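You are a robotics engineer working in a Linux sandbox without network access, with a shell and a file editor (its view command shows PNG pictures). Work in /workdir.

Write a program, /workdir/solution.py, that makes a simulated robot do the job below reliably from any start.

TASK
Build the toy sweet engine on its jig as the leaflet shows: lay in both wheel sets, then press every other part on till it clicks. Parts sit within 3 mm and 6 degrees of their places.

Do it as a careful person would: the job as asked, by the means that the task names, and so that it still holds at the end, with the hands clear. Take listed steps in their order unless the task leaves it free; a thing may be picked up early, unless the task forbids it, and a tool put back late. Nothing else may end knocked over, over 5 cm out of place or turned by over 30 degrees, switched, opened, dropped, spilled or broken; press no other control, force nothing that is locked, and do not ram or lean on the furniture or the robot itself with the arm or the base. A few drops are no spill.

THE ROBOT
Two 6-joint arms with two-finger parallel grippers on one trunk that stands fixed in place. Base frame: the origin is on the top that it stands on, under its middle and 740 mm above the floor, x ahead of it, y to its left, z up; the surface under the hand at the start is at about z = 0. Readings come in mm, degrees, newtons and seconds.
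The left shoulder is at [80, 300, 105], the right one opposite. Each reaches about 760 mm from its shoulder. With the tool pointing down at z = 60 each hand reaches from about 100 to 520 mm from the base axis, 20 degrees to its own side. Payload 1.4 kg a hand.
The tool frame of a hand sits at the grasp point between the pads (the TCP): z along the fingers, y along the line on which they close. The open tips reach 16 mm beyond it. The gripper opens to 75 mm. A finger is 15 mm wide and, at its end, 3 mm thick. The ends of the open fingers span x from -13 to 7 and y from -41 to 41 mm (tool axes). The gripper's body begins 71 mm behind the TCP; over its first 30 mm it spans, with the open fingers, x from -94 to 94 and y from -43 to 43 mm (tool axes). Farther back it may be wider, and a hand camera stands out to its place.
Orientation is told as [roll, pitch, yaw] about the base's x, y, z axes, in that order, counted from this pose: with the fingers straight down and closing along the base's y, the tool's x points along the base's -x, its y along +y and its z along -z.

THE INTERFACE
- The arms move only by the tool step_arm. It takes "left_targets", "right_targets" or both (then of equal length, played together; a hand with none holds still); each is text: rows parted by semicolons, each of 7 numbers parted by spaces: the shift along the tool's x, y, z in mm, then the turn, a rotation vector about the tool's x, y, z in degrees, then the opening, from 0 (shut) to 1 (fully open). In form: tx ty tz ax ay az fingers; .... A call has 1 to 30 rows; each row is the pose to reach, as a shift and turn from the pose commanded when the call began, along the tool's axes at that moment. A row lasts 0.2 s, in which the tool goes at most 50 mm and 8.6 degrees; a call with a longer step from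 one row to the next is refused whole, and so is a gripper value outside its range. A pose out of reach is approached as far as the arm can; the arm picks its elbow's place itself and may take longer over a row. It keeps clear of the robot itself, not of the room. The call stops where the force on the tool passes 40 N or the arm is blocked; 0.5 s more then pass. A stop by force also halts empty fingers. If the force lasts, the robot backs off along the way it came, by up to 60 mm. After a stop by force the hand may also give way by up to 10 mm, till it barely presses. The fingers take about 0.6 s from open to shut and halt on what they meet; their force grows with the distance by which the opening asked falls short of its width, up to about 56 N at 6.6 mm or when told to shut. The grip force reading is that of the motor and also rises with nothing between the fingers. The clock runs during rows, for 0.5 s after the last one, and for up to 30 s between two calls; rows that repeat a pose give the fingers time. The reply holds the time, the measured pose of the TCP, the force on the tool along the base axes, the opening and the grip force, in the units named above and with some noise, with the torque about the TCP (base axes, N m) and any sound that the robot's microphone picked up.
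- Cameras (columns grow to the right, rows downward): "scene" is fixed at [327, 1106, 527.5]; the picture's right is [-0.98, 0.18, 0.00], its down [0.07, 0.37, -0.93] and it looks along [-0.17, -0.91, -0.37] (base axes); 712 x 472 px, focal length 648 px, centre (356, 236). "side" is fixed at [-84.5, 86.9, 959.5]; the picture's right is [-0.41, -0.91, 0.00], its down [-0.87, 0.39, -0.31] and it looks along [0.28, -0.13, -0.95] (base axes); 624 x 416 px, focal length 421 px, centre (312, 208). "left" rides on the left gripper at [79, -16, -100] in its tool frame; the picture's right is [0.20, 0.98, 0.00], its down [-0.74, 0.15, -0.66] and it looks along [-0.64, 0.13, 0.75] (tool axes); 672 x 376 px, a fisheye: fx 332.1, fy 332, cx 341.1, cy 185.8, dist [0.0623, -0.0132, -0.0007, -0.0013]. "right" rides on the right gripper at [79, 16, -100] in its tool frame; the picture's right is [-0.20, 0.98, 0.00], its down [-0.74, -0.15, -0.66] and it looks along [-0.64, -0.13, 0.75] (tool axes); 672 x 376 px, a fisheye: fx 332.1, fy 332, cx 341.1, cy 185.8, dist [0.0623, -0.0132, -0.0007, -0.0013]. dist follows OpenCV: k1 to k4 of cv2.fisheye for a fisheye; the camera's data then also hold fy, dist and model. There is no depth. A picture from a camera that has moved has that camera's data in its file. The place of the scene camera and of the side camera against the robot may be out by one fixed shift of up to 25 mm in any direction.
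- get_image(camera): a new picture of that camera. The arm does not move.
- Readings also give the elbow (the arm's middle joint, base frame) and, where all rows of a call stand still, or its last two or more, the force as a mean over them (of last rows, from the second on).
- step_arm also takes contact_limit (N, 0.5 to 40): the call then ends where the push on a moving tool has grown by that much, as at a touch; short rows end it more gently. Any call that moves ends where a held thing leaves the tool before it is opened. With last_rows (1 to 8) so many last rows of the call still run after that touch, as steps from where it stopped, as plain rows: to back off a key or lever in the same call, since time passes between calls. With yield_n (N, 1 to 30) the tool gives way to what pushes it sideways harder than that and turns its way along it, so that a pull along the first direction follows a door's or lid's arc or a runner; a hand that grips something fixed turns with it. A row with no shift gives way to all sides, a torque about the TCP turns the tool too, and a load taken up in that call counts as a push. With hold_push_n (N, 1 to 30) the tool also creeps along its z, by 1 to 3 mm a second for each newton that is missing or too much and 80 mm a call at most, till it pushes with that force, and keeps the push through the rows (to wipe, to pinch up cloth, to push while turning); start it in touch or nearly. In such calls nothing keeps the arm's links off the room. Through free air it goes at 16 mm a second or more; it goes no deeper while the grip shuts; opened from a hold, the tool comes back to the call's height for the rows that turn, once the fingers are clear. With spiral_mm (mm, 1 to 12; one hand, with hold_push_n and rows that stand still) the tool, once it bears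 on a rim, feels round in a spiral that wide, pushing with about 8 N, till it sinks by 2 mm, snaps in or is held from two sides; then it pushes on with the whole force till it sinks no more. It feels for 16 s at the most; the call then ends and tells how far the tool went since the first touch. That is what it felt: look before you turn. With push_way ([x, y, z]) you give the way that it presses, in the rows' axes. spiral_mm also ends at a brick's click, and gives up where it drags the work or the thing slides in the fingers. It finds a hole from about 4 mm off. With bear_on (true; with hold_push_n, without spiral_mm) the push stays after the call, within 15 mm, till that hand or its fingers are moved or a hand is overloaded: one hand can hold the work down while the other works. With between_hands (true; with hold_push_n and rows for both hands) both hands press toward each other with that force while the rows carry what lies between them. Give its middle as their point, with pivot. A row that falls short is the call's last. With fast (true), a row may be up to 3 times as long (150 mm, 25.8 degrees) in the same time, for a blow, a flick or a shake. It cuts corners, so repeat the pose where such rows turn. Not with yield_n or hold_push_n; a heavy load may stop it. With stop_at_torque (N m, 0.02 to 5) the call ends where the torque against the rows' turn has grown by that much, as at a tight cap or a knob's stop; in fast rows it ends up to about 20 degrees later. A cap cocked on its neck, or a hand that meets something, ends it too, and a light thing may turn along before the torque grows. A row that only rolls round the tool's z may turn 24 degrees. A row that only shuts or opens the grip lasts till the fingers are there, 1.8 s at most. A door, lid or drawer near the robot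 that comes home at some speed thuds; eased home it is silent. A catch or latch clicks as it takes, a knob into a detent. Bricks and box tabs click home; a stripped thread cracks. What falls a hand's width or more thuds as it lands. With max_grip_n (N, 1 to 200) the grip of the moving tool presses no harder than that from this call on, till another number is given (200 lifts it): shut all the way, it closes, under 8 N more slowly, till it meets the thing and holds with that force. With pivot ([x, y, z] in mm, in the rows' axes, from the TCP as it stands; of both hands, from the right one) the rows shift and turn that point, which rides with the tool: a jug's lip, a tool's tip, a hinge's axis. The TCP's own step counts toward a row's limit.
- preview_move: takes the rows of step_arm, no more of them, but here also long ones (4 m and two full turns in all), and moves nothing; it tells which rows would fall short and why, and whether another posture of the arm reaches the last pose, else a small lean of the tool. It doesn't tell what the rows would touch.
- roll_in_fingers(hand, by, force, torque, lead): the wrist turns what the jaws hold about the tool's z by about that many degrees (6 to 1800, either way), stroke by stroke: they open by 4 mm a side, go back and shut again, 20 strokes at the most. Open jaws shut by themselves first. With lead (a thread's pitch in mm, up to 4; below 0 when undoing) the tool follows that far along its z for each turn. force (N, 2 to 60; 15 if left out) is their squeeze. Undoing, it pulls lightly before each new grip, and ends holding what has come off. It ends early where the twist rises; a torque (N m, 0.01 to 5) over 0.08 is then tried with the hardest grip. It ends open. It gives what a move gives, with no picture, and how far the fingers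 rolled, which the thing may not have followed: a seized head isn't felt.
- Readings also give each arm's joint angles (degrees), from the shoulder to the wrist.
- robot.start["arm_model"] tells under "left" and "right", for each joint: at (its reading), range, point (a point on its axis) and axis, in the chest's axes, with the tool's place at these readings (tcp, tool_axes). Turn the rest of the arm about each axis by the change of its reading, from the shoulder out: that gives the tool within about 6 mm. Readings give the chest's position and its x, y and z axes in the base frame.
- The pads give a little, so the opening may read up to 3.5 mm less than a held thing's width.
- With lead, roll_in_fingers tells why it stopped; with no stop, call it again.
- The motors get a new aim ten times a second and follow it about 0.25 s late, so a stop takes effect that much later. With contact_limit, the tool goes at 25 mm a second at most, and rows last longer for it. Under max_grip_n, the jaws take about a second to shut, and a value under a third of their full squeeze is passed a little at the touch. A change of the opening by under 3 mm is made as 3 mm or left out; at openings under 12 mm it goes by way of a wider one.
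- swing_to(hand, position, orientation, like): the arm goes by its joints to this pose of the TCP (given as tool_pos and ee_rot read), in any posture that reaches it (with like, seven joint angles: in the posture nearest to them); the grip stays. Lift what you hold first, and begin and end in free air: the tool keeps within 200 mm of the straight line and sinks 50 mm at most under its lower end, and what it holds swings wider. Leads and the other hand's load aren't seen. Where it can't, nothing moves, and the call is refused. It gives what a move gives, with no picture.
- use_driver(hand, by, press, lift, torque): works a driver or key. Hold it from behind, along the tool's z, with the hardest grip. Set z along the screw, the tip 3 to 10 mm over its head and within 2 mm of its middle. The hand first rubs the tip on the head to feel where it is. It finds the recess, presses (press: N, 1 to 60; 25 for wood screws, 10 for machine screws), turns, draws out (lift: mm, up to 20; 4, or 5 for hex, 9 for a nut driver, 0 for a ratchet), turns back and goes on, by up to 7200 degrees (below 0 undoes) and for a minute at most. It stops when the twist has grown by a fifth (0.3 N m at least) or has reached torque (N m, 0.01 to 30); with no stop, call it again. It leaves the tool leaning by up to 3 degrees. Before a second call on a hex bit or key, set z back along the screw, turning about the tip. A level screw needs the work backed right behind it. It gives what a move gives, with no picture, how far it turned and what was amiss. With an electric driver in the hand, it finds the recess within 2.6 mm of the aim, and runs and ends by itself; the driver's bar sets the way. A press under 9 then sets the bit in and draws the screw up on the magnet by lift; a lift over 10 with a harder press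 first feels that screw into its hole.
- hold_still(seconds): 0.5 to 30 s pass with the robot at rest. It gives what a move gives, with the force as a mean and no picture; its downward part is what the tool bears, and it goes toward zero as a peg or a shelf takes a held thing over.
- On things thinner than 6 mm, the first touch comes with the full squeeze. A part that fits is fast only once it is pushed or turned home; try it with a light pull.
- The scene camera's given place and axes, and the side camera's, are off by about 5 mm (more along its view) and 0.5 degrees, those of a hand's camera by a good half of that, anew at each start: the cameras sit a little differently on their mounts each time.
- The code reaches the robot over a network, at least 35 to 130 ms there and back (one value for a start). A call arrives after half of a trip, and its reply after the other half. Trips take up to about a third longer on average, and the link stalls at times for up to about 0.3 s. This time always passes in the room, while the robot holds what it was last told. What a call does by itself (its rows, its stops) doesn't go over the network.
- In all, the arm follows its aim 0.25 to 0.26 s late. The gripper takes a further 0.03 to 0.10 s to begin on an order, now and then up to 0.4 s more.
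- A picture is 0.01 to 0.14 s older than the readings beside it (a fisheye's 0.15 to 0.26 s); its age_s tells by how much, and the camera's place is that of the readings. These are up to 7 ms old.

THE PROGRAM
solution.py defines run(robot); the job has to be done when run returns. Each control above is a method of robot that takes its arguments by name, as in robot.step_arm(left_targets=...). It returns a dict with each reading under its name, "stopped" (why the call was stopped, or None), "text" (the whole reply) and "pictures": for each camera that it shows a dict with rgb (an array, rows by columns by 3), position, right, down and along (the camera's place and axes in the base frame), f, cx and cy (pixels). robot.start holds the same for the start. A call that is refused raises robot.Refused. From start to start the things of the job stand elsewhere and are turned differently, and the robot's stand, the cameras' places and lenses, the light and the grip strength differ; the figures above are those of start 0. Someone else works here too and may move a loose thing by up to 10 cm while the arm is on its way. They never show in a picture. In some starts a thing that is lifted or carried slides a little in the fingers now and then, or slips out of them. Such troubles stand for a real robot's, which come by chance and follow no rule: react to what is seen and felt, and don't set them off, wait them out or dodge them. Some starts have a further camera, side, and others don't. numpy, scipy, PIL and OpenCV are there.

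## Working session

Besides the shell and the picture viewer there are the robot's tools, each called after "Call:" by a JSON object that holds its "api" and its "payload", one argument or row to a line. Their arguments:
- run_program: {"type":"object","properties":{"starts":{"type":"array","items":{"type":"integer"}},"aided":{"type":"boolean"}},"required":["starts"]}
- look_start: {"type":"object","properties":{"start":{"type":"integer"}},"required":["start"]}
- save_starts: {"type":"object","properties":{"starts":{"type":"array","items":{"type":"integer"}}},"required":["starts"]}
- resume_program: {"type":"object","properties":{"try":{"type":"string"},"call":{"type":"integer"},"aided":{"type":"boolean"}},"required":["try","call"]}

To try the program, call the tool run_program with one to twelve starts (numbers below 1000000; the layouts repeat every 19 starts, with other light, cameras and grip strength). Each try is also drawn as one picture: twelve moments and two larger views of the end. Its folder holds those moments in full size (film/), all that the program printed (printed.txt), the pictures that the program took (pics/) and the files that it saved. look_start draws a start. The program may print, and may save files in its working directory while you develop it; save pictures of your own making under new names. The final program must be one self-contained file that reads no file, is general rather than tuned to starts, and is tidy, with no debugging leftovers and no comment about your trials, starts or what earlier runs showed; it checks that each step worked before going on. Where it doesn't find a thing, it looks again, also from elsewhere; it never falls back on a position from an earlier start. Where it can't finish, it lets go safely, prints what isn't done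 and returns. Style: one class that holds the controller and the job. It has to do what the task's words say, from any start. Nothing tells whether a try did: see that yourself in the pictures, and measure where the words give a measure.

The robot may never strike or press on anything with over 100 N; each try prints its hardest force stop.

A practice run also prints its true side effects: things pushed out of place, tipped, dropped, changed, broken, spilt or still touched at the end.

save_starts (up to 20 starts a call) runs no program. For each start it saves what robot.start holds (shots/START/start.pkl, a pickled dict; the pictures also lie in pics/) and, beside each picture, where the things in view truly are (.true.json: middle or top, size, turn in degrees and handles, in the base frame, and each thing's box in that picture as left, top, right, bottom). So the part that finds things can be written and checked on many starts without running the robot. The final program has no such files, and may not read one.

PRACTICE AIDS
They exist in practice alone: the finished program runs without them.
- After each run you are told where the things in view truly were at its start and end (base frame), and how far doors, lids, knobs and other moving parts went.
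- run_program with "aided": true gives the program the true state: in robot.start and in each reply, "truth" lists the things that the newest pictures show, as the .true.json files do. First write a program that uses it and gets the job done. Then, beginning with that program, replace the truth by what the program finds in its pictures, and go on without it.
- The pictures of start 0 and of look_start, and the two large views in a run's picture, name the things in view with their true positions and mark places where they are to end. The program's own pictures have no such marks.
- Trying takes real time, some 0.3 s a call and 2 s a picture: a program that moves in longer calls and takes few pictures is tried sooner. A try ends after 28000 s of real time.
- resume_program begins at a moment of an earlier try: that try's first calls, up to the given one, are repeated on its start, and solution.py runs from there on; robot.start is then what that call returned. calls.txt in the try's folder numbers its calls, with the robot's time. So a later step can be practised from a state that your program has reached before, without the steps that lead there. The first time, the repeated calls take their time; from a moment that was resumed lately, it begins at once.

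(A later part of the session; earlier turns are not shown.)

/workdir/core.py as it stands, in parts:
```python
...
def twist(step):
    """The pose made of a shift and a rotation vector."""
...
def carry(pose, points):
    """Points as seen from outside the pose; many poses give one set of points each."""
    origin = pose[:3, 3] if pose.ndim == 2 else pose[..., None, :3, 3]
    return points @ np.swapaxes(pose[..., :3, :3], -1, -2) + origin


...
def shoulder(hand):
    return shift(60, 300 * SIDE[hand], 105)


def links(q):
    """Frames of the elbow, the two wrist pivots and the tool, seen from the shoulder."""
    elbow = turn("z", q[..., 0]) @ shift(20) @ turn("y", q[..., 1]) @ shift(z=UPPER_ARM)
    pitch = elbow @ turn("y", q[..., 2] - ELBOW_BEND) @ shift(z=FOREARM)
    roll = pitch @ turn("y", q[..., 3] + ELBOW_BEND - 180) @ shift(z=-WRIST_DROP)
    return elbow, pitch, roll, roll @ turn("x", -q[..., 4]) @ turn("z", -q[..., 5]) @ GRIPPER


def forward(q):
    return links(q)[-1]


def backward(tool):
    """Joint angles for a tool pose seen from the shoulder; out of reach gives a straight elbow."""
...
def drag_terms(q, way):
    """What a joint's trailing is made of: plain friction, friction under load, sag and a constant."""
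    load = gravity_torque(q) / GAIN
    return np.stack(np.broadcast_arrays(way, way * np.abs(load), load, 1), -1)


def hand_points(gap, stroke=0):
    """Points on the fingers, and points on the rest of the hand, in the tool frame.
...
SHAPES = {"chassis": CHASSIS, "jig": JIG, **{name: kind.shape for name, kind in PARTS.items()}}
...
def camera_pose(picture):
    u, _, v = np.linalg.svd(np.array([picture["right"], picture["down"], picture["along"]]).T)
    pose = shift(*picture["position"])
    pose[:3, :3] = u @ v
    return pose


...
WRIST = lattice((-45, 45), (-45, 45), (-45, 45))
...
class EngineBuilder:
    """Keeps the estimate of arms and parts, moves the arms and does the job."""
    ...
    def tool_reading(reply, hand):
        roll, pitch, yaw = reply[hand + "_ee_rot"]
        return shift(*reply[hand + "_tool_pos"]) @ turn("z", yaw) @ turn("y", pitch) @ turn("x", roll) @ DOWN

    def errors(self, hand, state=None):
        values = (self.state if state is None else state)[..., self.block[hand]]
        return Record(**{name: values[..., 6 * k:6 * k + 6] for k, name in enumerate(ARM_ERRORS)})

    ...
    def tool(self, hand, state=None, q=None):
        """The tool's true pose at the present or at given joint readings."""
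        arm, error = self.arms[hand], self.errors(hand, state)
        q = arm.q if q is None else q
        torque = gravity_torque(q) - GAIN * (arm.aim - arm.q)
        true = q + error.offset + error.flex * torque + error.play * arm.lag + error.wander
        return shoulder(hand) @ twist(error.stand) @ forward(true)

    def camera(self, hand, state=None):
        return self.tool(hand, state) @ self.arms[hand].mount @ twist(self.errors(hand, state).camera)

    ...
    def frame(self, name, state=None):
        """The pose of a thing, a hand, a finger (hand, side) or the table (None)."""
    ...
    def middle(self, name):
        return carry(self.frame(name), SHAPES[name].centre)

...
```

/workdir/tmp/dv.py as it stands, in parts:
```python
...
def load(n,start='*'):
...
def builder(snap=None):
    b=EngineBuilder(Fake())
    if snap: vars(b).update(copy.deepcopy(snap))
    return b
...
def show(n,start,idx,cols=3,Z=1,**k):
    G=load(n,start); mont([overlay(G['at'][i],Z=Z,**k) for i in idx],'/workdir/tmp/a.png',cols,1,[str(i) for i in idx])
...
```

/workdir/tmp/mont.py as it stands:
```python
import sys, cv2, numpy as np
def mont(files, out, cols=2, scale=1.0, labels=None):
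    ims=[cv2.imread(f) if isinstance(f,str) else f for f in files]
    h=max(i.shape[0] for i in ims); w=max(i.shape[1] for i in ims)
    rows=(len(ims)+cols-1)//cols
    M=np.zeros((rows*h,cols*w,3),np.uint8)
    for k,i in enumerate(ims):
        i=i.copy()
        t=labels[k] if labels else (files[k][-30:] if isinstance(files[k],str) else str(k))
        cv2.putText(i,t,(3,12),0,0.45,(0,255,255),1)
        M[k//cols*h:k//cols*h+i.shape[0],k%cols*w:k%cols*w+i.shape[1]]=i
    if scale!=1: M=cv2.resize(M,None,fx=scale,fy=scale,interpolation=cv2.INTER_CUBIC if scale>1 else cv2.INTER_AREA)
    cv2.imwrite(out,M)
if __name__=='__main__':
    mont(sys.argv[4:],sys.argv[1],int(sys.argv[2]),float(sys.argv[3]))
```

```bash
cd /workdir && cat src/d_space.py; sed -n '/def hand_points/,/^def /p' src/*.py; grep -n "MARGINS\s*=\|^WRIST\|^RAIL" src/*.py
```

```text
# ---------------------------------------------------------------- free space and holds

MAP_CORNER, MAP_CELL, MAP_SIZE = np.array([-160.0, -720.0]), 2.0, (420, 720)
VOXEL_LEVELS = np.r_[3, 10:100:10, 100:281:20]
VOXELS = lattice(MAP_CORNER[0] + 5 + 10 * np.arange(MAP_SIZE[0] // 5), MAP_CORNER[1] + 5 + 10 * np.arange(MAP_SIZE[1] // 5), VOXEL_LEVELS)
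# The robot's own mast and the feet of its arms, with their heights.
OWN_BODY = [*[disc(BLACK, "z", (0, 0), radius, (0, top))[1] for radius, top in ((50, 45), (46, 56), (32, 100), (15, 140))],
            lattice((-160, -15), (-20, 20), (0, 900)), *[disc(BLACK, "z", (60, 300 * s), 42, (0, 140))[1] for s in BOTH],
            *[lattice((20, 100), (198 * s, 402 * s), (0, 8)) for s in BOTH]]
# What no picture limits: a leaflet leans back, other things are no higher than their width makes likely.
LEAFLET_SLOPE, CLUTTER_HEIGHT, WALL_HEIGHT = 2.3, 60, 900
FLOOR = VOXELS[::len(VOXEL_LEVELS), :2].reshape(MAP_SIZE[0] // 5, MAP_SIZE[1] // 5, 2)
WRIST = lattice((-45, 45), (-45, 45), (-45, 45))
FINGER_MARGINS, BODY_MARGINS = (2, 4, 8, 14), (6, 12, 20, 32)
CROWDING = np.array([1000, 3, 1, 0.3, 0])


def map_cells(points):
    return ((points[..., :2] - MAP_CORNER) / MAP_CELL).astype(int).clip(0, np.array(MAP_SIZE) - 1)


def ceilings(heights, solids):
    """For each margin, the height above which a point keeps that margin from everything on the table."""
    heights = np.kron(heights, np.ones((5, 5))).astype(np.float32)
    for corners in sorted(solids, key=lambda c: c[:, 2].max()):
        layer = np.zeros_like(heights)
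        outline_cells = np.rint(((corners[:, 1::-1] - MAP_CORNER[::-1]) / MAP_CELL - 0.5) * 16).astype(np.int32)
        cv2.fillConvexPoly(layer, cv2.convexHull(outline_cells), float(corners[:, 2].max()), shift=4)
        heights = np.maximum(heights, layer)
    heights[heights <= 0] = -100
    grown, reached = {}, 0
    for margin in sorted(FINGER_MARGINS + BODY_MARGINS):
        size = 2 * round((margin - reached) / MAP_CELL) + 1
        heights, reached = cv2.dilate(heights, cv2.getStructuringElement(cv2.MORPH_ELLIPSE, (size, size))), margin
        grown[margin] = heights + margin
    return grown


def beyond(seen):
    """The cells past the table's two ends as far as it has been seen; a wall may stand there, a little askew."""
    patches, _ = label(binary_opening(seen, np.ones((2, 2))))
    table = FLOOR[(patches > 0) & (np.bincount(patches.ravel())[patches] > 150)]
    outside = np.abs(FLOOR[..., 1]) > 710
    for angle, side in lattice(np.radians(range(-15, 16, 3)), BOTH):
        outward = np.array([np.sin(angle), side * np.cos(angle)])
        outside |= FLOOR @ outward > np.max(table @ outward, initial=0)
    return outside & (np.abs(FLOOR[..., 1]) > 440)


def crowding(space, poses, points, margins):
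    """What it costs to have these points of the hand so near to other things."""
    costs = []
    for start in range(0, len(poses), 4000):
        placed = carry(poses[start:start + 4000], points)
        cells = map_cells(placed)
        cells = cells[..., 0] * MAP_SIZE[1] + cells[..., 1]
        costs.append(CROWDING[sum((placed[..., 2] > space[margin].take(cells)).all(1) for margin in margins)])
    return np.concatenate(costs) if costs else np.zeros(0)


def holds_of(kind):
    """All ways to hold a part: the tool's pose in the part's frame, the width held and the opening for it."""
    holds = []
    for rank, (axis, width, point, depth) in enumerate(kind.grips):
        across = shift(*point) @ {"x": turn("z", 90), "y": np.eye(4), "z": turn("x", 90)}[axis]
        for yaw, tilt in lattice((0, 180), range(-180, 180, 5)):
            pose = across @ turn("z", yaw) @ turn("y", tilt) @ DOWN @ shift(-1, 0, depth - 16)
            holds.append(Record(pose=pose, width=width, gap=min(width + 16, 75), rank=rank))
    return holds


def tilt_of(tool):
    return np.degrees(np.arccos(np.clip(-tool[..., 2, 2], -1, 1)))


def setting_down(kind, face, hold):
    """The part's pose when a hold leaves it on a face, how far it then leans, and the cost of being so near the table."""
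    tool = face @ hold.pose
    if abs(tool[2, 1]) > 0.2 or tilt_of(tool) > 62:
        return None
    fingers, body = hand_points(hold.gap)
    for lean in (0, 4, 8, 12):
        pose = tool @ turn("y", lean * np.sign(-tool[2, 0])) @ inv(hold.pose)
        pose = shift(*-carry(pose, kind.shape.centre)[:2], -carry(pose, kind.shape.corners)[:, 2].min()) @ pose
        room = carry(pose @ hold.pose, body)[:, 2].min()
        if room > 8 and carry(pose @ hold.pose, fingers)[:, 2].min() > 1.2:
            return Record(pose=pose, lean=lean, cost=0.15 * lean + 0.1 * max(0, 18 - room) + 0.01 * tilt_of(tool))
    return None


def symmetries(kind, pose):
    """Turns of a part that change nothing about how it stands."""
    return turn("z", np.arange(0, 360, 360 // kind.order) if abs(pose[2, 2]) > 0.95 else np.zeros(1))


def hand_points(gap, stroke=0):
    """Points on the fingers, and points on the rest of the hand, in the tool frame.
    With a stroke, the fingers fill the room that they cross in closing by so much."""
    levels = [(16, -4.5, 0, 3), (11, -9.5, 0, 3.8), (6, -14, 0, 4.6), (-2, -21, 0.3, 6), (-11, -29.5, 0.7, 7.6),
              (-23, -40, 1.4, 12.5), (-35, -50, 2.1, 17.5)]
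    fingers = [(x, side * (gap / 2 + y), z) for z, back, inner, outer in levels for side in (-1, 1)
               for x in np.linspace(back, 6.4, 3) for y in (inner - stroke / 2, outer)]
    rail = lattice([-62, -28, 7], [-gap / 2 - 23, 0, gap / 2 + 23], [-50])
    body = lattice([-94, -45, 10], [-43, -15, 15, 43], [-68, -95])
    camera = lattice([50, 94], [-40, 0, 40], [-80, -115])
    motors = lattice([-80, -8], [-36, 36], [-140, -190])
    return np.array(fingers), np.vstack([rail, body, camera, motors])


# ---------------------------------------------------------------- the parts

TABLE, GREY, BLACK, RED, ORANGE, YELLOW, GREEN, BLUE, WHITE, SWEETS, RED_HOLE, ORANGE_HOLE, GREEN_HOLE, BLUE_HOLE = range(14)
TINTS = np.array([[150, 140, 118], [130, 130, 128], [38, 38, 38], [135, 38, 33], [170, 95, 38], [165, 142, 35],
                  [38, 95, 48], [35, 68, 125], [170, 180, 180], [90, 75, 75], [40, 8, 8], [55, 22, 8], [12, 32, 15],
                  [8, 18, 40]], np.float32)
BOTH = (-1, 1)


def box(colour, xs, ys, zs):
src/b_models.py:84:RAIL = shape(box(BLACK, (-60, 10), (-65, 65), (-90, -48)))
src/d_space.py:13:WRIST = lattice((-45, 45), (-45, 45), (-45, 45))
src/d_space.py:14:FINGER_MARGINS, BODY_MARGINS = (2, 4, 8, 14), (6, 12, 20, 32)
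```

```bash
cd /workdir && cat > tmp/x.py <<'E'
from dv import *
G=load(22,25)
for L in G['looks']:
    if 495<L['n']<545: print(L['n'],L['hand'],[(t['name'],t['centre'],t['tilt']) for t in L['truth'] if t['name'] in('engine chassis','cab roof','engine chimney')])
for n,name,k,r in G['calls']:
    if 500<n<540 and name=='step_arm': print(n,list(k),r['right_tool_pos'],r['right_ee_rot'],r['right_force'],r['right_finger_gap'],r['right_joint angles'])
for n in (509,511,513):
    b=builder(G['at'][n]['after']); T=b.tool('right'); print(n,T[:3].round(2).tolist())
    for nm in('roof','cab','bunker'):
        P=carry(inv(T)@b.frame(nm),SHAPES[nm].corners); print('  ',nm,P.min(0),P.max(0))
E
python3 tmp/x.py; ls runs/022_start25/film
```

```text
501 left [('cab roof', [237.0, -8.0, 90.0], 0), ('engine chimney', [122.0, -174.0, 9.0], 81), ('engine chassis', [234.0, 24.0, 24.0], 0)]
509 right [('cab roof', [237.0, -8.0, 90.0], 0), ('engine chimney', [122.0, -174.0, 9.0], 81), ('engine chassis', [234.0, 24.0, 24.0], 0)]
511 right [('cab roof', [237.0, -8.0, 90.0], 0), ('engine chimney', [122.0, -174.0, 9.0], 81), ('engine chassis', [234.0, 24.0, 24.0], 0)]
513 right [('cab roof', [238.0, -8.0, 90.0], 1), ('engine chimney', [122.0, -174.0, 9.0], 81), ('engine chassis', [234.0, 24.0, 24.0], 1)]
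539 right [('cab roof', [253.0, -7.0, 92.0], 14), ('engine chimney', [119.0, -174.0, 9.0], 80), ('engine chassis', [235.0, 24.0, 27.0], 14)]
541 right [('cab roof', [253.0, -7.0, 92.0], 14), ('engine chimney', [119.0, -174.0, 9.0], 80), ('engine chassis', [235.0, 24.0, 27.0], 14)]
543 right [('cab roof', [253.0, -7.0, 92.0], 14), ('engine chimney', [119.0, -174.0, 9.0], 80), ('engine chassis', [235.0, 24.0, 27.0], 14)]
503 ['left_targets'] [247.0, -349.8, 298.1] [0.3, -35.6, -14.8] [-0.1, 2.1, -0.5] 47.5 [-15.3, -25.2, 0.0, 85.0, 84.6, 89.4, -0.4]
504 ['left_targets'] [247.0, -349.8, 298.1] [0.3, -35.6, -14.8] [0.9, 1.3, 0.3] 47.5 [-15.3, -25.2, 0.0, 85.0, 84.6, 89.4, -0.4]
508 ['right_targets'] [116.0, -168.6, 59.1] [5.4, 31.1, 72.9] [0.3, 0.6, 2.2] 29.6 [66.3, 13.9, 0.0, 118.2, 79.3, 88.0, -5.6]
510 ['right_targets'] [119.5, -170.0, 41.6] [4.5, 30.8, 73.2] [-0.6, 0.7, 1.8] 29.6 [66.2, 15.6, 0.0, 120.4, 75.1, 89.1, -6.0]
512 ['right_targets'] [119.2, -170.2, 30.0] [4.7, 29.9, 73.4] [-1.6, -2.3, 8.2] 29.6 [66.2, 16.1, 0.0, 122.1, 72.0, 88.9, -6.3]
514 ['right_targets'] [119.8, -169.9, 30.0] [4.6, 30.0, 73.3] [-4.0, -7.1, 6.8] 29.6 [66.1, 16.4, 0.0, 121.9, 72.0, 89.0, -6.2]
515 ['right_targets'] [119.8, -169.0, 29.8] [4.6, 30.0, 73.3] [-4.4, -5.7, 6.3] 29.6 [66.1, 16.6, 0.0, 121.7, 72.0, 89.0, -6.2]
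516 ['right_targets'] [120.8, -166.9, 28.8] [4.6, 30.1, 73.3] [-2.5, -2.3, 6.6] 29.6 [66.1, 17.2, 0.0, 121.2, 72.0, 89.0, -6.2]
517 ['right_targets'] [121.5, -168.3, 19.9] [5.2, 33.1, 73.0] [-0.4, 2.8, 3.5] 29.6 [65.6, 21.2, 0.0, 120.5, 71.8, 88.9, -6.2]
518 ['right_targets'] [118.7, -171.0, 20.0] [5.6, 35.0, 73.8] [-0.1, 0.4, -0.7] 29.6 [66.1, 22.3, 0.0, 120.4, 72.7, 88.9, -6.3]
519 ['right_targets'] [120.2, -171.8, 20.1] [5.5, 35.1, 73.2] [-0.1, -1.0, -0.1] 29.6 [65.5, 22.4, 0.0, 120.4, 72.7, 88.9, -6.3]
520 ['right_targets', 'max_grip_n'] [120.1, -171.7, 20.2] [5.5, 35.1, 73.3] [-1.0, -2.0, -0.5] 19.4 [65.6, 22.4, 0.0, 120.4, 72.7, 88.9, -6.3]
521 ['right_targets'] [120.1, -171.7, 20.2] [5.5, 35.1, 73.3] [-0.7, -1.3, 0.1] 30.4 [65.6, 22.4, 0.0, 120.4, 72.7, 88.9, -6.3]
522 ['right_targets'] [120.1, -171.7, 20.2] [5.5, 35.1, 73.3] [-1.5, -0.3, 0.2] 30.4 [65.6, 22.4, 0.0, 120.4, 72.7, 88.9, -6.3]
523 ['right_targets'] [122.2, -169.9, 82.2] [4.7, 30.0, 72.8] [2.1, -1.0, -3.7] 30.4 [65.3, 11.0, 0.0, 115.3, 84.0, 89.0, -6.4]
525 ['right_targets'] [242.0, -352.5, 296.8] [-1.0, -35.3, -15.1] [-0.4, 2.5, -5.0] 30.4 [-15.2, -25.7, 0.0, 85.4, 85.1, 91.0, -0.1]
526 ['right_targets'] [242.0, -352.7, 296.7] [-1.2, -35.3, -15.0] [1.7, -0.1, 1.7] 30.4 [-15.2, -25.7, 0.0, 85.4, 85.0, 91.0, -0.2]
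538 ['right_targets'] [119.2, -172.5, 57.3] [4.6, 31.0, 72.5] [1.5, 0.6, 2.3] 30.4 [65.6, 13.5, 0.0, 119.0, 78.7, 88.9, -5.9]
509 [[-0.32, -0.92, -0.21, 117.39], [-0.79, 0.38, -0.48, -169.54], [0.53, 0.01, -0.85, 58.36]]
   roof [-175.18  -73.33 -149.69] [-123.26  -20.09 -110.47]
   cab [-195.72  -69.4  -137.18] [-132.44  -24.42  -73.8 ]
   bunker [-166.66  -80.25  -99.59] [-126.77  -42.17  -62.7 ]
511 [[-0.32, -0.93, -0.2, 120.42], [-0.79, 0.37, -0.49, -171.06], [0.52, 0.0, -0.85, 40.87]]
   roof [-166.75  -72.74 -162.91] [-114.79  -19.87 -124.09]
   cab [-187.04  -68.34 -150.32] [-123.93  -24.1   -87.23]
   bunker [-157.78  -78.91 -112.55] [-118.01  -41.12  -76.06]
513 [[-0.32, -0.93, -0.19, 120.7], [-0.8, 0.37, -0.47, -171.21], [0.51, 0.0, -0.86, 30.29]]
   roof [-163.59  -73.03 -169.45] [-111.41  -20.23 -131.26]
   cab [-183.21  -68.73 -156.78] [-120.41  -24.46  -93.95]
   bunker [-153.59  -79.22 -119.29] [-113.94  -41.4   -83.07]
00_0s.png
01_46s.png
02_123s.png
03_201s.png
04_314s.png
05_593s.png
06_733s.png
07_1003s.png
08_1236s.png
09_1521s.png
10_2073s.png
11_2284s.png
```

```bash
cd /workdir && sed -n '/^# -.*arm/,$p' src/a_geometry.py | head -120
```

```text
# ---------------------------------------------------------------- the arms

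HANDS = ("left", "right")
SIDE = {"left": 1, "right": -1}
OTHER = {"left": "right", "right": "left"}
PARKED = {hand: np.array([15.0 * SIDE[hand], -25, 85, 85, 0, 0]) for hand in HANDS}
UPPER_ARM, FOREARM, ELBOW_BEND, WRIST_DROP = 264.0, 252.24, 13.76, 74.0
DOWN = turn("y", 180)
GRIPPER = DOWN @ shift(44, 0, 166.3)
JOINT_LOW = np.array([-140, -60, 28, -88, -88, -118.0])
JOINT_HIGH = np.array([140, 110, 168, 88, 88, 118.0])
GAIN = np.array([1.4, 1.4, 1.4, 0.175, 0.175, 0.175])  # N m for each degree that a joint trails its command
FRICTION = np.array([0.45, 0.45, 0.45, 0.8, 0.8, 0.8])
PLAY = np.array([0.17, 1.5, 1.5, 1.5, 1.5, 2])  # half the travel over which a joint's play changes sides

# What may be wrong with an arm's readings: six numbers each, as prior mean and spread.
ARM_ERRORS = {
    "offset": (np.zeros(6), [0.6, 0.6, 0.6, 3, 2.5, 3]),
    "flex": ([0, 0.06, 0.04, 0.5, 0.7, 0.15], [0.001, 0.05, 0.08, 0.4, 0.5, 0.3]),
    "play": ([0.16, 0, 0, 0.1, 0.1, 0.3], [0.06, 0.03, 0.03, 0.1, 0.1, 0.2]),
    "wander": (np.zeros(6), [0.06, 0.06, 0.06, 0.2, 0.2, 0.3]),
    "stand": ([0, 0, 0, 0, -0.8, 0], [30, 10, 10, 0.4, 0.5, 0.001]),
    "camera": (np.zeros(6), [3, 3, 4, 0.3, 0.3, 0.3]),
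}


def shoulder(hand):
    return shift(60, 300 * SIDE[hand], 105)


def links(q):
    """Frames of the elbow, the two wrist pivots and the tool, seen from the shoulder."""
    elbow = turn("z", q[..., 0]) @ shift(20) @ turn("y", q[..., 1]) @ shift(z=UPPER_ARM)
    pitch = elbow @ turn("y", q[..., 2] - ELBOW_BEND) @ shift(z=FOREARM)
    roll = pitch @ turn("y", q[..., 3] + ELBOW_BEND - 180) @ shift(z=-WRIST_DROP)
    return elbow, pitch, roll, roll @ turn("x", -q[..., 4]) @ turn("z", -q[..., 5]) @ GRIPPER


def forward(q):
    return links(q)[-1]


def backward(tool):
    """Joint angles for a tool pose seen from the shoulder; out of reach gives a straight elbow."""
    wrist = tool @ inv(GRIPPER)
    x, y, z = np.moveaxis(wrist[..., :3, 3], -1, 0)
    azimuth = np.arctan2(y, x)
    m = turn("z", -np.degrees(azimuth)) @ wrist
    pitch = np.arctan2(m[..., 0, 2], m[..., 2, 2])
    out, up = np.hypot(x, y) - 20 + WRIST_DROP * np.sin(pitch), z + WRIST_DROP * np.cos(pitch)
    bend = np.arccos(np.clip((out ** 2 + up ** 2 - UPPER_ARM ** 2 - FOREARM ** 2) / (2 * UPPER_ARM * FOREARM), -1, 1))
    lean = np.arctan2(out, up) - np.arctan2(FOREARM * np.sin(bend), UPPER_ARM + FOREARM * np.cos(bend))
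    bend = bend + np.radians(ELBOW_BEND)
    return np.degrees(np.stack([azimuth, lean, bend, (pitch - lean - bend + 2 * np.pi) % (2 * np.pi) - np.pi,
                                np.arcsin(np.clip(m[..., 1, 2], -1, 1)), -np.arctan2(m[..., 1, 0], m[..., 1, 1])], -1))


def slack(q):
    """How far the joints are from their nearest limit."""
    return np.minimum(q - JOINT_LOW, JOINT_HIGH - q).min(-1)


def shoulder_step(q, depth):
    """The turn of the shoulder that lowers the tool by so much."""
    return np.degrees(depth / (norm(forward(q)[..., :2, 3], axis=-1) - 20))[..., None] * np.eye(6)[1]


def push_lead(q):
    """How far ahead each joint must be commanded for the fingertips to push straight down with one newton."""
    heights = (forward(q + 0.01 * np.eye(7, 6, -1)) @ shift(z=10))[:, 2, 3]
    return (heights[0] - heights[1:]) / np.radians(0.01) / 1000 / GAIN


def raised(q, height, inward=0.0):
    """The posture with the tool higher up; it keeps its orientation as far as the wrist allows."""
    tool = forward(q)
    back = -inward * tool[..., :2, 3] / norm(tool[..., :2, 3], axis=-1, keepdims=True)
    upright = backward(shift(back[..., 0], back[..., 1], height) @ tool)
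    upright[..., 2] = np.maximum(upright[..., 2], np.minimum(q[..., 2], JOINT_LOW[2] + 2))
    swung = q - shoulder_step(q, height)
    share = np.clip((np.maximum(q[..., 3], 84) - q[..., 3]) / np.maximum(upright[..., 3] - q[..., 3], 1e-6), 0, 1)
    share = np.where(upright[..., 3] <= 84, 1, share)
    return swung + share[..., None] * (upright - swung)


def gravity_torque(q):
    elbow, pitch, roll, tool = links(q + 0.01 * np.eye(7, 6, -1))
    heights = [frame[:, 2, 3] for frame in (elbow, pitch, roll, tool @ shift(-35, 0, -85))]
    energy = np.array([1.2, 0.72, 0.62, 0.75]) @ heights * 9.81e-3
    return (energy[0] - energy[1:]) / np.radians(0.01)


def drag_terms(q, way):
    """What a joint's trailing is made of: plain friction, friction under load, sag and a constant."""
    load = gravity_torque(q) / GAIN
    return np.stack(np.broadcast_arrays(way, way * np.abs(load), load, 1), -1)


def hand_points(gap, stroke=0):
    """Points on the fingers, and points on the rest of the hand, in the tool frame.
    With a stroke, the fingers fill the room that they cross in closing by so much."""
    levels = [(16, -4.5, 0, 3), (11, -9.5, 0, 3.8), (6, -14, 0, 4.6), (-2, -21, 0.3, 6), (-11, -29.5, 0.7, 7.6),
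              (-23, -40, 1.4, 12.5), (-35, -50, 2.1, 17.5)]
    fingers = [(x, side * (gap / 2 + y), z) for z, back, inner, outer in levels for side in (-1, 1)
               for x in np.linspace(back, 6.4, 3) for y in (inner - stroke / 2, outer)]
    rail = lattice([-62, -28, 7], [-gap / 2 - 23, 0, gap / 2 + 23], [-50])
    body = lattice([-94, -45, 10], [-43, -15, 15, 43], [-68, -95])
    camera = lattice([50, 94], [-40, 0, 40], [-80, -115])
    motors = lattice([-80, -8], [-36, 36], [-140, -190])
    return np.array(fingers), np.vstack([rail, body, camera, motors])
```

```bash
cd /workdir && cat > tmp/x.py <<'E'
from dv import *
import json
ims=[];t=[]
for st in range(19):
    S=pickle.load(open('/workdir/shots/%d/start.pkl'%st,'rb'))
    for c in('scene','side'):
        if c in S['pictures']:
            p=S['pictures'][c]; print(st,c,np.round(p['position']),round(p['f']),p['rgb'].shape, [round(p['f']/norm(np.array(p['position'])-(380,y,250)),2) for y in (300,-300)])
E
python3 tmp/x.py
```

```text
0 scene [ 327. 1106.  528.] 648 (472, 712, 3) [np.float64(0.76), np.float64(0.45)]
0 side [-84.  87. 960.] 421 (416, 624, 3) [np.float64(0.48), np.float64(0.45)]
1 scene [-262.  644.  505.] 648 (472, 712, 3) [np.float64(0.84), np.float64(0.55)]
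1 side [ -32.  131. 1020.] 483 (416, 624, 3) [np.float64(0.54), np.float64(0.5)]
2 scene [380. 727. 435.] 648 (472, 712, 3) [np.float64(1.39), np.float64(0.62)]
2 side [  49. -170.  954.] 464 (416, 624, 3) [np.float64(0.51), np.float64(0.59)]
3 scene [229. 761. 369.] 648 (472, 712, 3) [np.float64(1.3), np.float64(0.6)]
3 side [-10. -57. 990.] 498 (416, 624, 3) [np.float64(0.55), np.float64(0.57)]
4 scene [-307.  631.  401.] 648 (472, 712, 3) [np.float64(0.83), np.float64(0.56)]
4 side [ -37.  -77. 1097.] 511 (416, 624, 3) [np.float64(0.5), np.float64(0.53)]
5 scene [-18. 196. 922.] 566 (472, 712, 3) [np.float64(0.72), np.float64(0.61)]
5 side [ 547.   17. 1273.] 572 (416, 624, 3) [np.float64(0.53), np.float64(0.53)]
6 scene [-192.  986.  530.] 648 (472, 712, 3) [np.float64(0.69), np.float64(0.45)]
6 side [ 24. -23. 953.] 522 (416, 624, 3) [np.float64(0.61), np.float64(0.63)]
7 scene [113. 811. 428.] 638 (472, 712, 3) [np.float64(1.06), np.float64(0.55)]
7 side [  61.  102. 1007.] 408 (416, 624, 3) [np.float64(0.48), np.float64(0.45)]
8 scene [ 278. 1118.  485.] 648 (472, 712, 3) [np.float64(0.76), np.float64(0.45)]
8 side [-77. 140. 989.] 465 (416, 624, 3) [np.float64(0.53), np.float64(0.48)]
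9 scene [231. 751. 444.] 648 (472, 712, 3) [np.float64(1.26), np.float64(0.6)]
9 side [ 118. -230.  965.] 572 (416, 624, 3) [np.float64(0.62), np.float64(0.75)]
10 scene [176. 768. 306.] 648 (472, 712, 3) [np.float64(1.26), np.float64(0.6)]
10 side [ -1. 116. 993.] 572 (416, 624, 3) [np.float64(0.67), np.float64(0.61)]
11 scene [401. 738. 464.] 648 (472, 712, 3) [np.float64(1.33), np.float64(0.61)]
11 side [-38.  46. 998.] 463 (416, 624, 3) [np.float64(0.52), np.float64(0.5)]
12 scene [446. 805. 358.] 648 (472, 712, 3) [np.float64(1.25), np.float64(0.58)]
12 side [ -16. -168.  961.] 480 (416, 624, 3) [np.float64(0.51), np.float64(0.58)]
13 scene [-302.  627.  494.] 594 (472, 712, 3) [np.float64(0.75), np.float64(0.5)]
13 side [  30.  144. 1060.] 521 (416, 624, 3) [np.float64(0.58), np.float64(0.53)]
14 scene [-95. 171. 984.] 511 (472, 712, 3) [np.float64(0.58), np.float64(0.51)]
14 side [ 416.  284. 1311.] 572 (416, 624, 3) [np.float64(0.54), np.float64(0.47)]
15 scene [-304.  601.  438.] 648 (472, 712, 3) [np.float64(0.84), np.float64(0.57)]
15 side [ -1. -11. 973.] 426 (416, 624, 3) [np.float64(0.49), np.float64(0.49)]
16 scene [287. 779. 309.] 648 (472, 712, 3) [np.float64(1.32), np.float64(0.6)]
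16 side [-110.  397.  807.] 548 (416, 624, 3) [np.float64(0.73), np.float64(0.54)]
17 scene [  60. 1116.  364.] 648 (472, 712, 3) [np.float64(0.73), np.float64(0.45)]
17 side [ 22.  19. 992.] 484 (416, 624, 3) [np.float64(0.56), np.float64(0.55)]
18 scene [-421.  415.  504.] 648 (472, 712, 3) [np.float64(0.76), np.float64(0.59)]
18 side [-60.  20. 958.] 503 (416, 624, 3) [np.float64(0.57), np.float64(0.56)]
```

```bash
cd /workdir && cat > tmp/armv.py <<'E'
from dv import *
def pv(st,c,hand='left',Z=700,half=190):
    S=pickle.load(open('/workdir/shots/%d/start.pkl'%st,'rb')); p=S['pictures'][c]; C=inv(camera_pose(p))
    q=backward(inv(shoulder(hand))@EngineBuilder.tool_reading(S,hand)); E,P,R,T=[shoulder(hand)@x for x in links(q)]
    def pr(X): X=carry(C,X); return X[...,:2]/X[...,2:]*p['f']+(p['cx'],p['cy'])
    m=R[:3,3]+(-30,0,-10); c0=pr(m); z=Z/2/(half*p['f']/norm(carry(C,m)))
    M=np.array([[z,0,Z/2-z*c0[0]],[0,z,Z/2-z*c0[1]]]); im=cv2.warpAffine((255*(p['rgb'][:,:,::-1]/255.)**.55).astype(np.uint8),M,(Z,Z),flags=cv2.INTER_CUBIC)
    def dots(X,col,r=2):
        for u in pr(X): cv2.circle(im,tuple((M[:,:2]@u+M[:,2]).astype(int).tolist()),r,col,-1)
    f,b=hand_points(75); dots(carry(T,b),(0,255,0)); dots(carry(P,WRIST),(0,0,255)); dots(np.array([x[:3,3] for x in(E,P,R,T)]),(255,0,0),4)
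    return im
if __name__=='__main__':
    mont([pv(12,'scene'),pv(16,'scene'),pv(4,'scene'),pv(5,'scene')],'/workdir/tmp/a.png',2,1,['12','16','4','5'])
E
python3 tmp/armv.py
```

```text
(no output)
```

View /workdir/tmp/a.png

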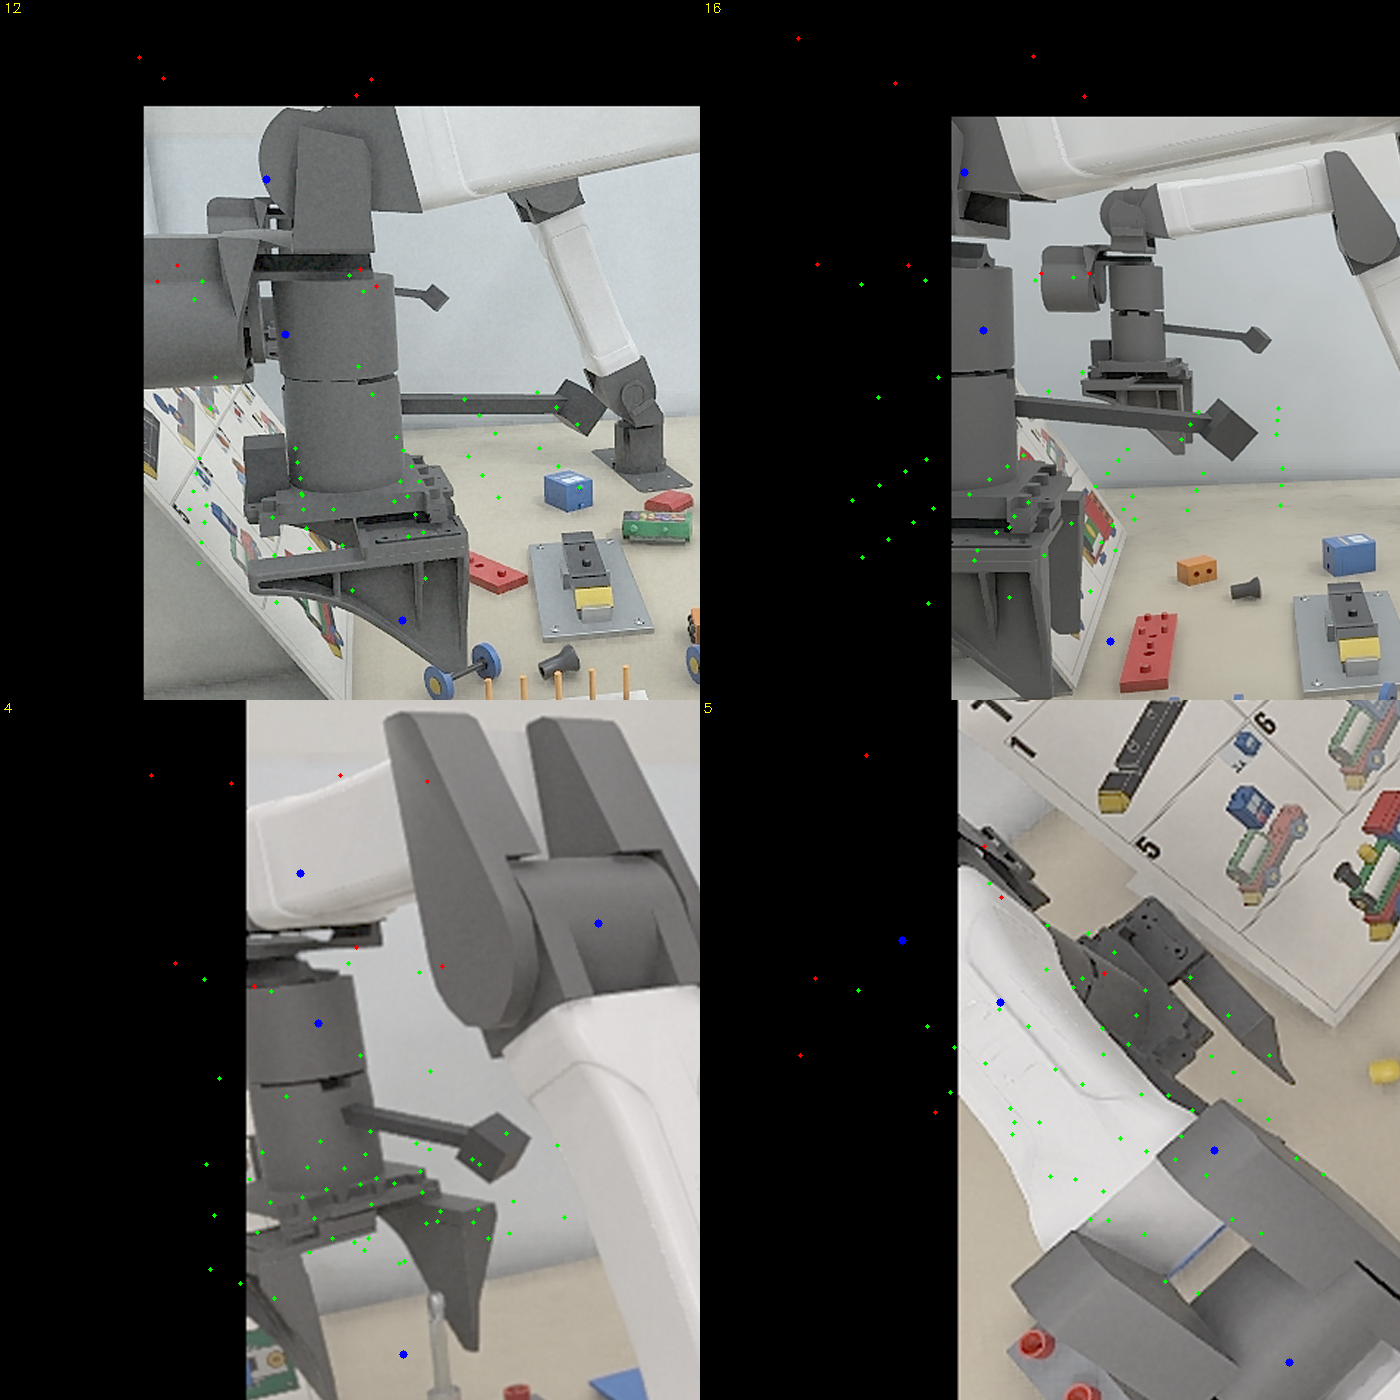

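```bash
cd /workdir && cat > tmp/x.py <<'E'
from dv import *
rows=[]
for d in sorted(glob.glob('/workdir/runs/02[12]_*')):
    G=pickle.load(open(d+'/log.pkl','rb'))
    for n,hand,(q0,aim0,fr),aims,who,k,q,aim,F in G['moves']:
        if who!='glide' or np.abs(aim-aims[-1]).max()>1e-6: continue
        way=np.clip((q-q0)/.12,-1,1)
        # goal ~ aim - drag
        w=np.clip((aims[-1]-aims[max(0,len(aims)-4)])/.12,-1,1)
        goal=aim-(drag_terms(q,w)*fr).sum(1)
        e=forward(q)[:3,3]-forward(goal)[:3,3]; dz=forward(goal)[2,3]-forward(q0)[2,3]; dxy=norm(forward(goal)[:2,3]-forward(q0)[:2,3])
        if dxy<30 and dz<0: rows.append((d[-11:],n,e[2],norm(e[:2]),F[2],forward(q)[2,3]+105,dz))
E=np.array([r[2:] for r in rows]); print(len(E),np.percentile(E,[0,1,50,90,99,99.7,100],axis=0))
for r in sorted(rows,key=lambda r:-r[2])[:25]: print(r[:2],np.array(r[2:]))
E
python3 tmp/x.py
```

```text
1400 [[-18.43   0.06  -5.6   10.3  -72.18]
 [-11.53   0.22  -4.4   15.7  -37.57]
 [  0.26   1.91   2.8   45.   -15.79]
 [  2.09   4.24   3.6  114.42  -5.47]
 [ 11.61   6.19   4.3  234.4   -0.39]
 [ 13.7    6.97   5.88 235.88  -0.18]
 [ 24.64  11.25  15.8  238.3   -0.03]]
('021_start11', 259) [ 24.64  11.25  11.7   57.   -28.74]
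('021_start17', 473) [ 18.1    6.8    2.3   53.9  -28.76]
('/021_start5', 256) [ 14.01   2.32  15.8   39.   -18.71]
('022_start33', 484) [ 13.93   0.51   3.5   95.3  -26.2 ]
('/021_start7', 455) [ 13.84   4.02   2.    78.2  -22.09]
('022_start25', 240) [ 13.13   2.39   3.4   82.4  -21.55]
('022_start33', 243) [ 12.88   1.68  -2.    65.5  -12.93]
('/021_start7', 361) [ 12.74   1.61   2.8   72.9  -23.57]
('021_start11', 587) [ 12.59   0.49   2.7  115.   -22.98]
('021_start18', 551) [ 12.17   3.87   2.4   48.8  -26.02]
('022_start22', 849) [ 11.93   1.61   2.4   57.8  -17.07]
('/021_start5', 133) [ 11.79   4.25   2.7   62.6  -14.78]
('022_start22', 792) [ 11.7    1.96   3.    51.3  -39.9 ]
('/021_start7', 530) [ 11.62   0.54   1.    63.1  -22.06]
('021_start11', 722) [ 11.61   5.4    2.8  107.9  -25.6 ]
('022_start29', 447) [ 10.51   1.16   2.2   83.   -18.6 ]
('022_start25', 512) [  9.43   0.78   8.2   30.   -20.8 ]
('022_start25', 920) [  8.77   1.03   2.6   70.9  -33.57]
('021_start16', 379) [  8.72   0.96   3.    94.9  -19.73]
('022_start27', 599) [  8.5    1.3    3.4  129.7  -18.63]
('022_start25', 1623) [  8.35   0.73   3.9  125.8  -21.24]
('/022_start9', 491) [  7.82   2.65   2.6   49.8  -36.82]
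('/021_start0', 620) [  7.81   0.66   3.3  125.9  -19.28]
('021_start12', 338) [  7.38   3.08   2.7   82.6  -16.49]
('022_start20', 861) [  7.12   5.13   2.5  116.2  -19.76]
```

```bash
cd /workdir && sed -i 's/key=lambda r:-r\[2\])\[:25\]/key=lambda r:-r[4])[:14]/' tmp/x.py && python3 tmp/x.py | tail -14; grep -n "#25[0-9] \|#26[0-9] \|#27[0-2] " -A1 runs/021_start11/printed.txt | cut -c1-200 | head -30;  grep -n "#24[0-9] \|#25[0-9] " -A1 runs/021_start5/printed.txt | cut -c1-200 | head -30
```

```text
('/021_start5', 256) [ 14.01   2.32  15.8   39.   -18.71]
('021_start11', 259) [ 24.64  11.25  11.7   57.   -28.74]
('022_start25', 512) [  9.43   0.78   8.2   30.   -20.8 ]
('021_start11', 506) [  1.95   2.25   6.1   24.2  -19.82]
('/021_start0', 454) [  1.04   1.85   5.9   30.5  -18.04]
('022_start15', 426) [ -0.43   0.7    5.8   32.2  -17.96]
('022_start24', 18) [ -0.02   1.3    5.8  231.4  -15.25]
('022_start29', 59) [ -0.05   1.65   4.6  208.1  -37.45]
('/021_start5', 95) [ -0.75   0.68   4.5   50.6  -15.91]
('/021_start0', 44) [  2.35   2.52   4.4  232.5  -14.55]
('022_start13', 479) [ -1.33   2.     4.4   29.4  -19.16]
('022_start13', 634) [ -2.27   5.49   4.4   21.   -19.16]
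('022_start33', 553) [ -1.52   2.84   4.4   24.3  -17.75]
('/022_start4', 226) [  1.21   1.17   4.4  207.1  -38.2 ]
149:  look 73 #255 l 0.4s chimn:0.00(0.0) boile:0.67 | new []
150:  look 74 #257 l 0.1s dome:1.00(0.1) boile:0.74 | new []
151-   settle [ 2.76  1.31 -0.63  0.28 -0.12  0.26] -> [-0.5   0.25 -0.21 -0.22 -0.2  -0.14] in 1
152:  look 75 #260 l 0.1s boile:0.67 | new []
153-   settle [ -1.94   2.96 -25.07   2.14   0.02   0.13] -> [-2.52  0.43  0.52 -0.09 -2.67  1.17] in 6
154:  look 76 #268 l 0.2s boile:0.25 | new []
155:  look 77 #270 l 0.3s dome:0.91(0.2) boile:0.41 | new []
156:   MISHAP #270 boiler: it has shifted in the fingers
157-      TRUE sweet-filled boiler [9.0, -143.0, 43.0] 139.0 80
--
455:NOTES ['#270 boiler: it has shifted in the fingers', '#471 bunker: there is no room to set it down', '#566 roof: it lies otherwise than planned'] []
144:  look 66 #240 r 0.6s boile:0.75 chimn:0.94(0.5) jig:0.79 chass:0.54(0.0) front:0.00(0.0) deck:0.73(0.2) bunke:0.94 rear :0.71(0.5) dome:0.00(0.0) | new []
145:  look 67 #242 r 0.4s boile:0.76 chimn:0.91(0.5) jig:0.75(0.5) chass:0.25(0.1) front:0.00(0.0) deck:0.78(0.1) bunke:0.94 rear :0.73(0.4) dome:0.00(0.0) | new []
146-   settle [-0.67 -1.88 -1.29 -0.37  0.09  0.13] -> [ 0.27 -0.11 -0.89 -0.   -0.07 -0.81] in 1
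147:  look 68 #245 r 0.3s boile:0.71 chimn:0.83 jig:0.69(0.4) chass:0.32(0.0) front:0.00(0.0) deck:0.00(0.0) bunke:0.00(0.0) rear :0.53(0.3) dome:0.00(0.0) | new []
148-   settle [-0.73 -0.44 -2.12 -0.15  0.27 -0.09] -> [-0.01  0.12  0.36  0.2  -0.11  0.5 ] in 2
149:  look 69 #249 r 0.5s boile:0.70 chimn:0.82 jig:0.71(0.4) chass:0.18(0.0) front:0.00(0.0) deck:0.37(0.0) bunke:0.00(0.0) rear :0.66(0.2) dome:0.00(0.0) | new []
150:  look 70 #251 r 0.7s boile:0.08 chimn:0.90 jig:0.68(0.4) chass:0.29(0.1) front:0.00(0.0) deck:0.83(0.2) bunke:0.94 rear :0.68(0.3) dome:0.00(0.0) | new []
151:   MISHAP #251 boiler: it has shifted in the fingers
152-      TRUE sweet-filled boiler [282.0, -83.0, 24.0] -16.0 101
--
499:NOTES ['#119 rear wheels: it lies otherwise than planned', '#251 boiler: it has shifted in the fingers', '#539 roof: the way there is barred', '#547 room roof', '#572 shove roof', '#589 find roof'
```

```bash
cd /workdir && grep -n "WRIST\b\|wrists" src/*.py && cat > tmp/x.py <<'E'
from dv import *
G=load(21,11); b=builder(G['at'][260]['after']); h='left'; e=b.errors(h); q=b.arms[h].q; print(q)
E,P,R,T=[shoulder(h)@twist(e.stand)@x for x in links(q+e.offset)]
for n,x in zip('EPRT',(E,P,R,T)): print(n,x[:3,3])
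print('motor end',carry(R,np.array([[102,0,0],[102,0,-34],[35,0,-34.]])))
print('cam',b.camera(h)[:3,3]); print(b.tool(h)); print(b.middle('boiler'), [t for t in G['at'][260]['truth'] if 'boiler' in t['name']])
show(21,11,[255,257,260,268],cols=2)
E
python3 tmp/x.py
```

```text
src/d_space.py:13:WRIST = lattice((-45, 45), (-45, 45), (-45, 45))
src/f_motion.py:105:            _, wrists, _, poses = stand @ links(np.array(self.subdivide(arm.q, route, 12, 4)) + error.offset)
src/f_motion.py:106:            hazard = (crowding(space, poses, points, BODY_MARGINS) + crowding(space, wrists, WRIST, BODY_MARGINS)
src/g_plan.py:11:                       + crowding(space, shoulder(hand) @ links(q[rows])[1], WRIST, BODY_MARGINS))
src/g_plan.py:166:                _, wrists, _, tools = shoulder(hand) @ links(np.array(self.subdivide(arm.q, [posture], 30, 15)))
src/g_plan.py:168:                cramped = crowding(space, wrists, WRIST, BODY_MARGINS) + crowding(space, tools, hand_points(75)[1], BODY_MARGINS) >= 1
[-88.58  14.85 112.35  13.47  28.11  33.63]
E [ 64.2  209.36 358.66]
P [ 69.34 -22.48 259.4 ]
R [ 70.86 -67.71 200.86]
T [  22.51 -136.89   50.96]
motor end [[  71.38 -148.42  263.23]
 [  72.07 -169.2   236.33]
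 [  71.73 -116.19  195.36]]
cam [ 91.49 -18.14  68.05]
[[   0.49    0.77   -0.41   26.22]
 [   0.57   -0.63   -0.52 -124.82]
 [  -0.66    0.03   -0.75   46.92]
 [   0.      0.      0.      1.  ]]
[  21.73 -125.9    15.03] [{'name': 'sweet-filled boiler', 'centre': [18.0, -135.0, 15.0], 'size': [70.0, 30.0, 45.0], 'yaw': 140.0, 'tilt': 80, 'foot_top_z': [-4.0, 34.0]}]
```

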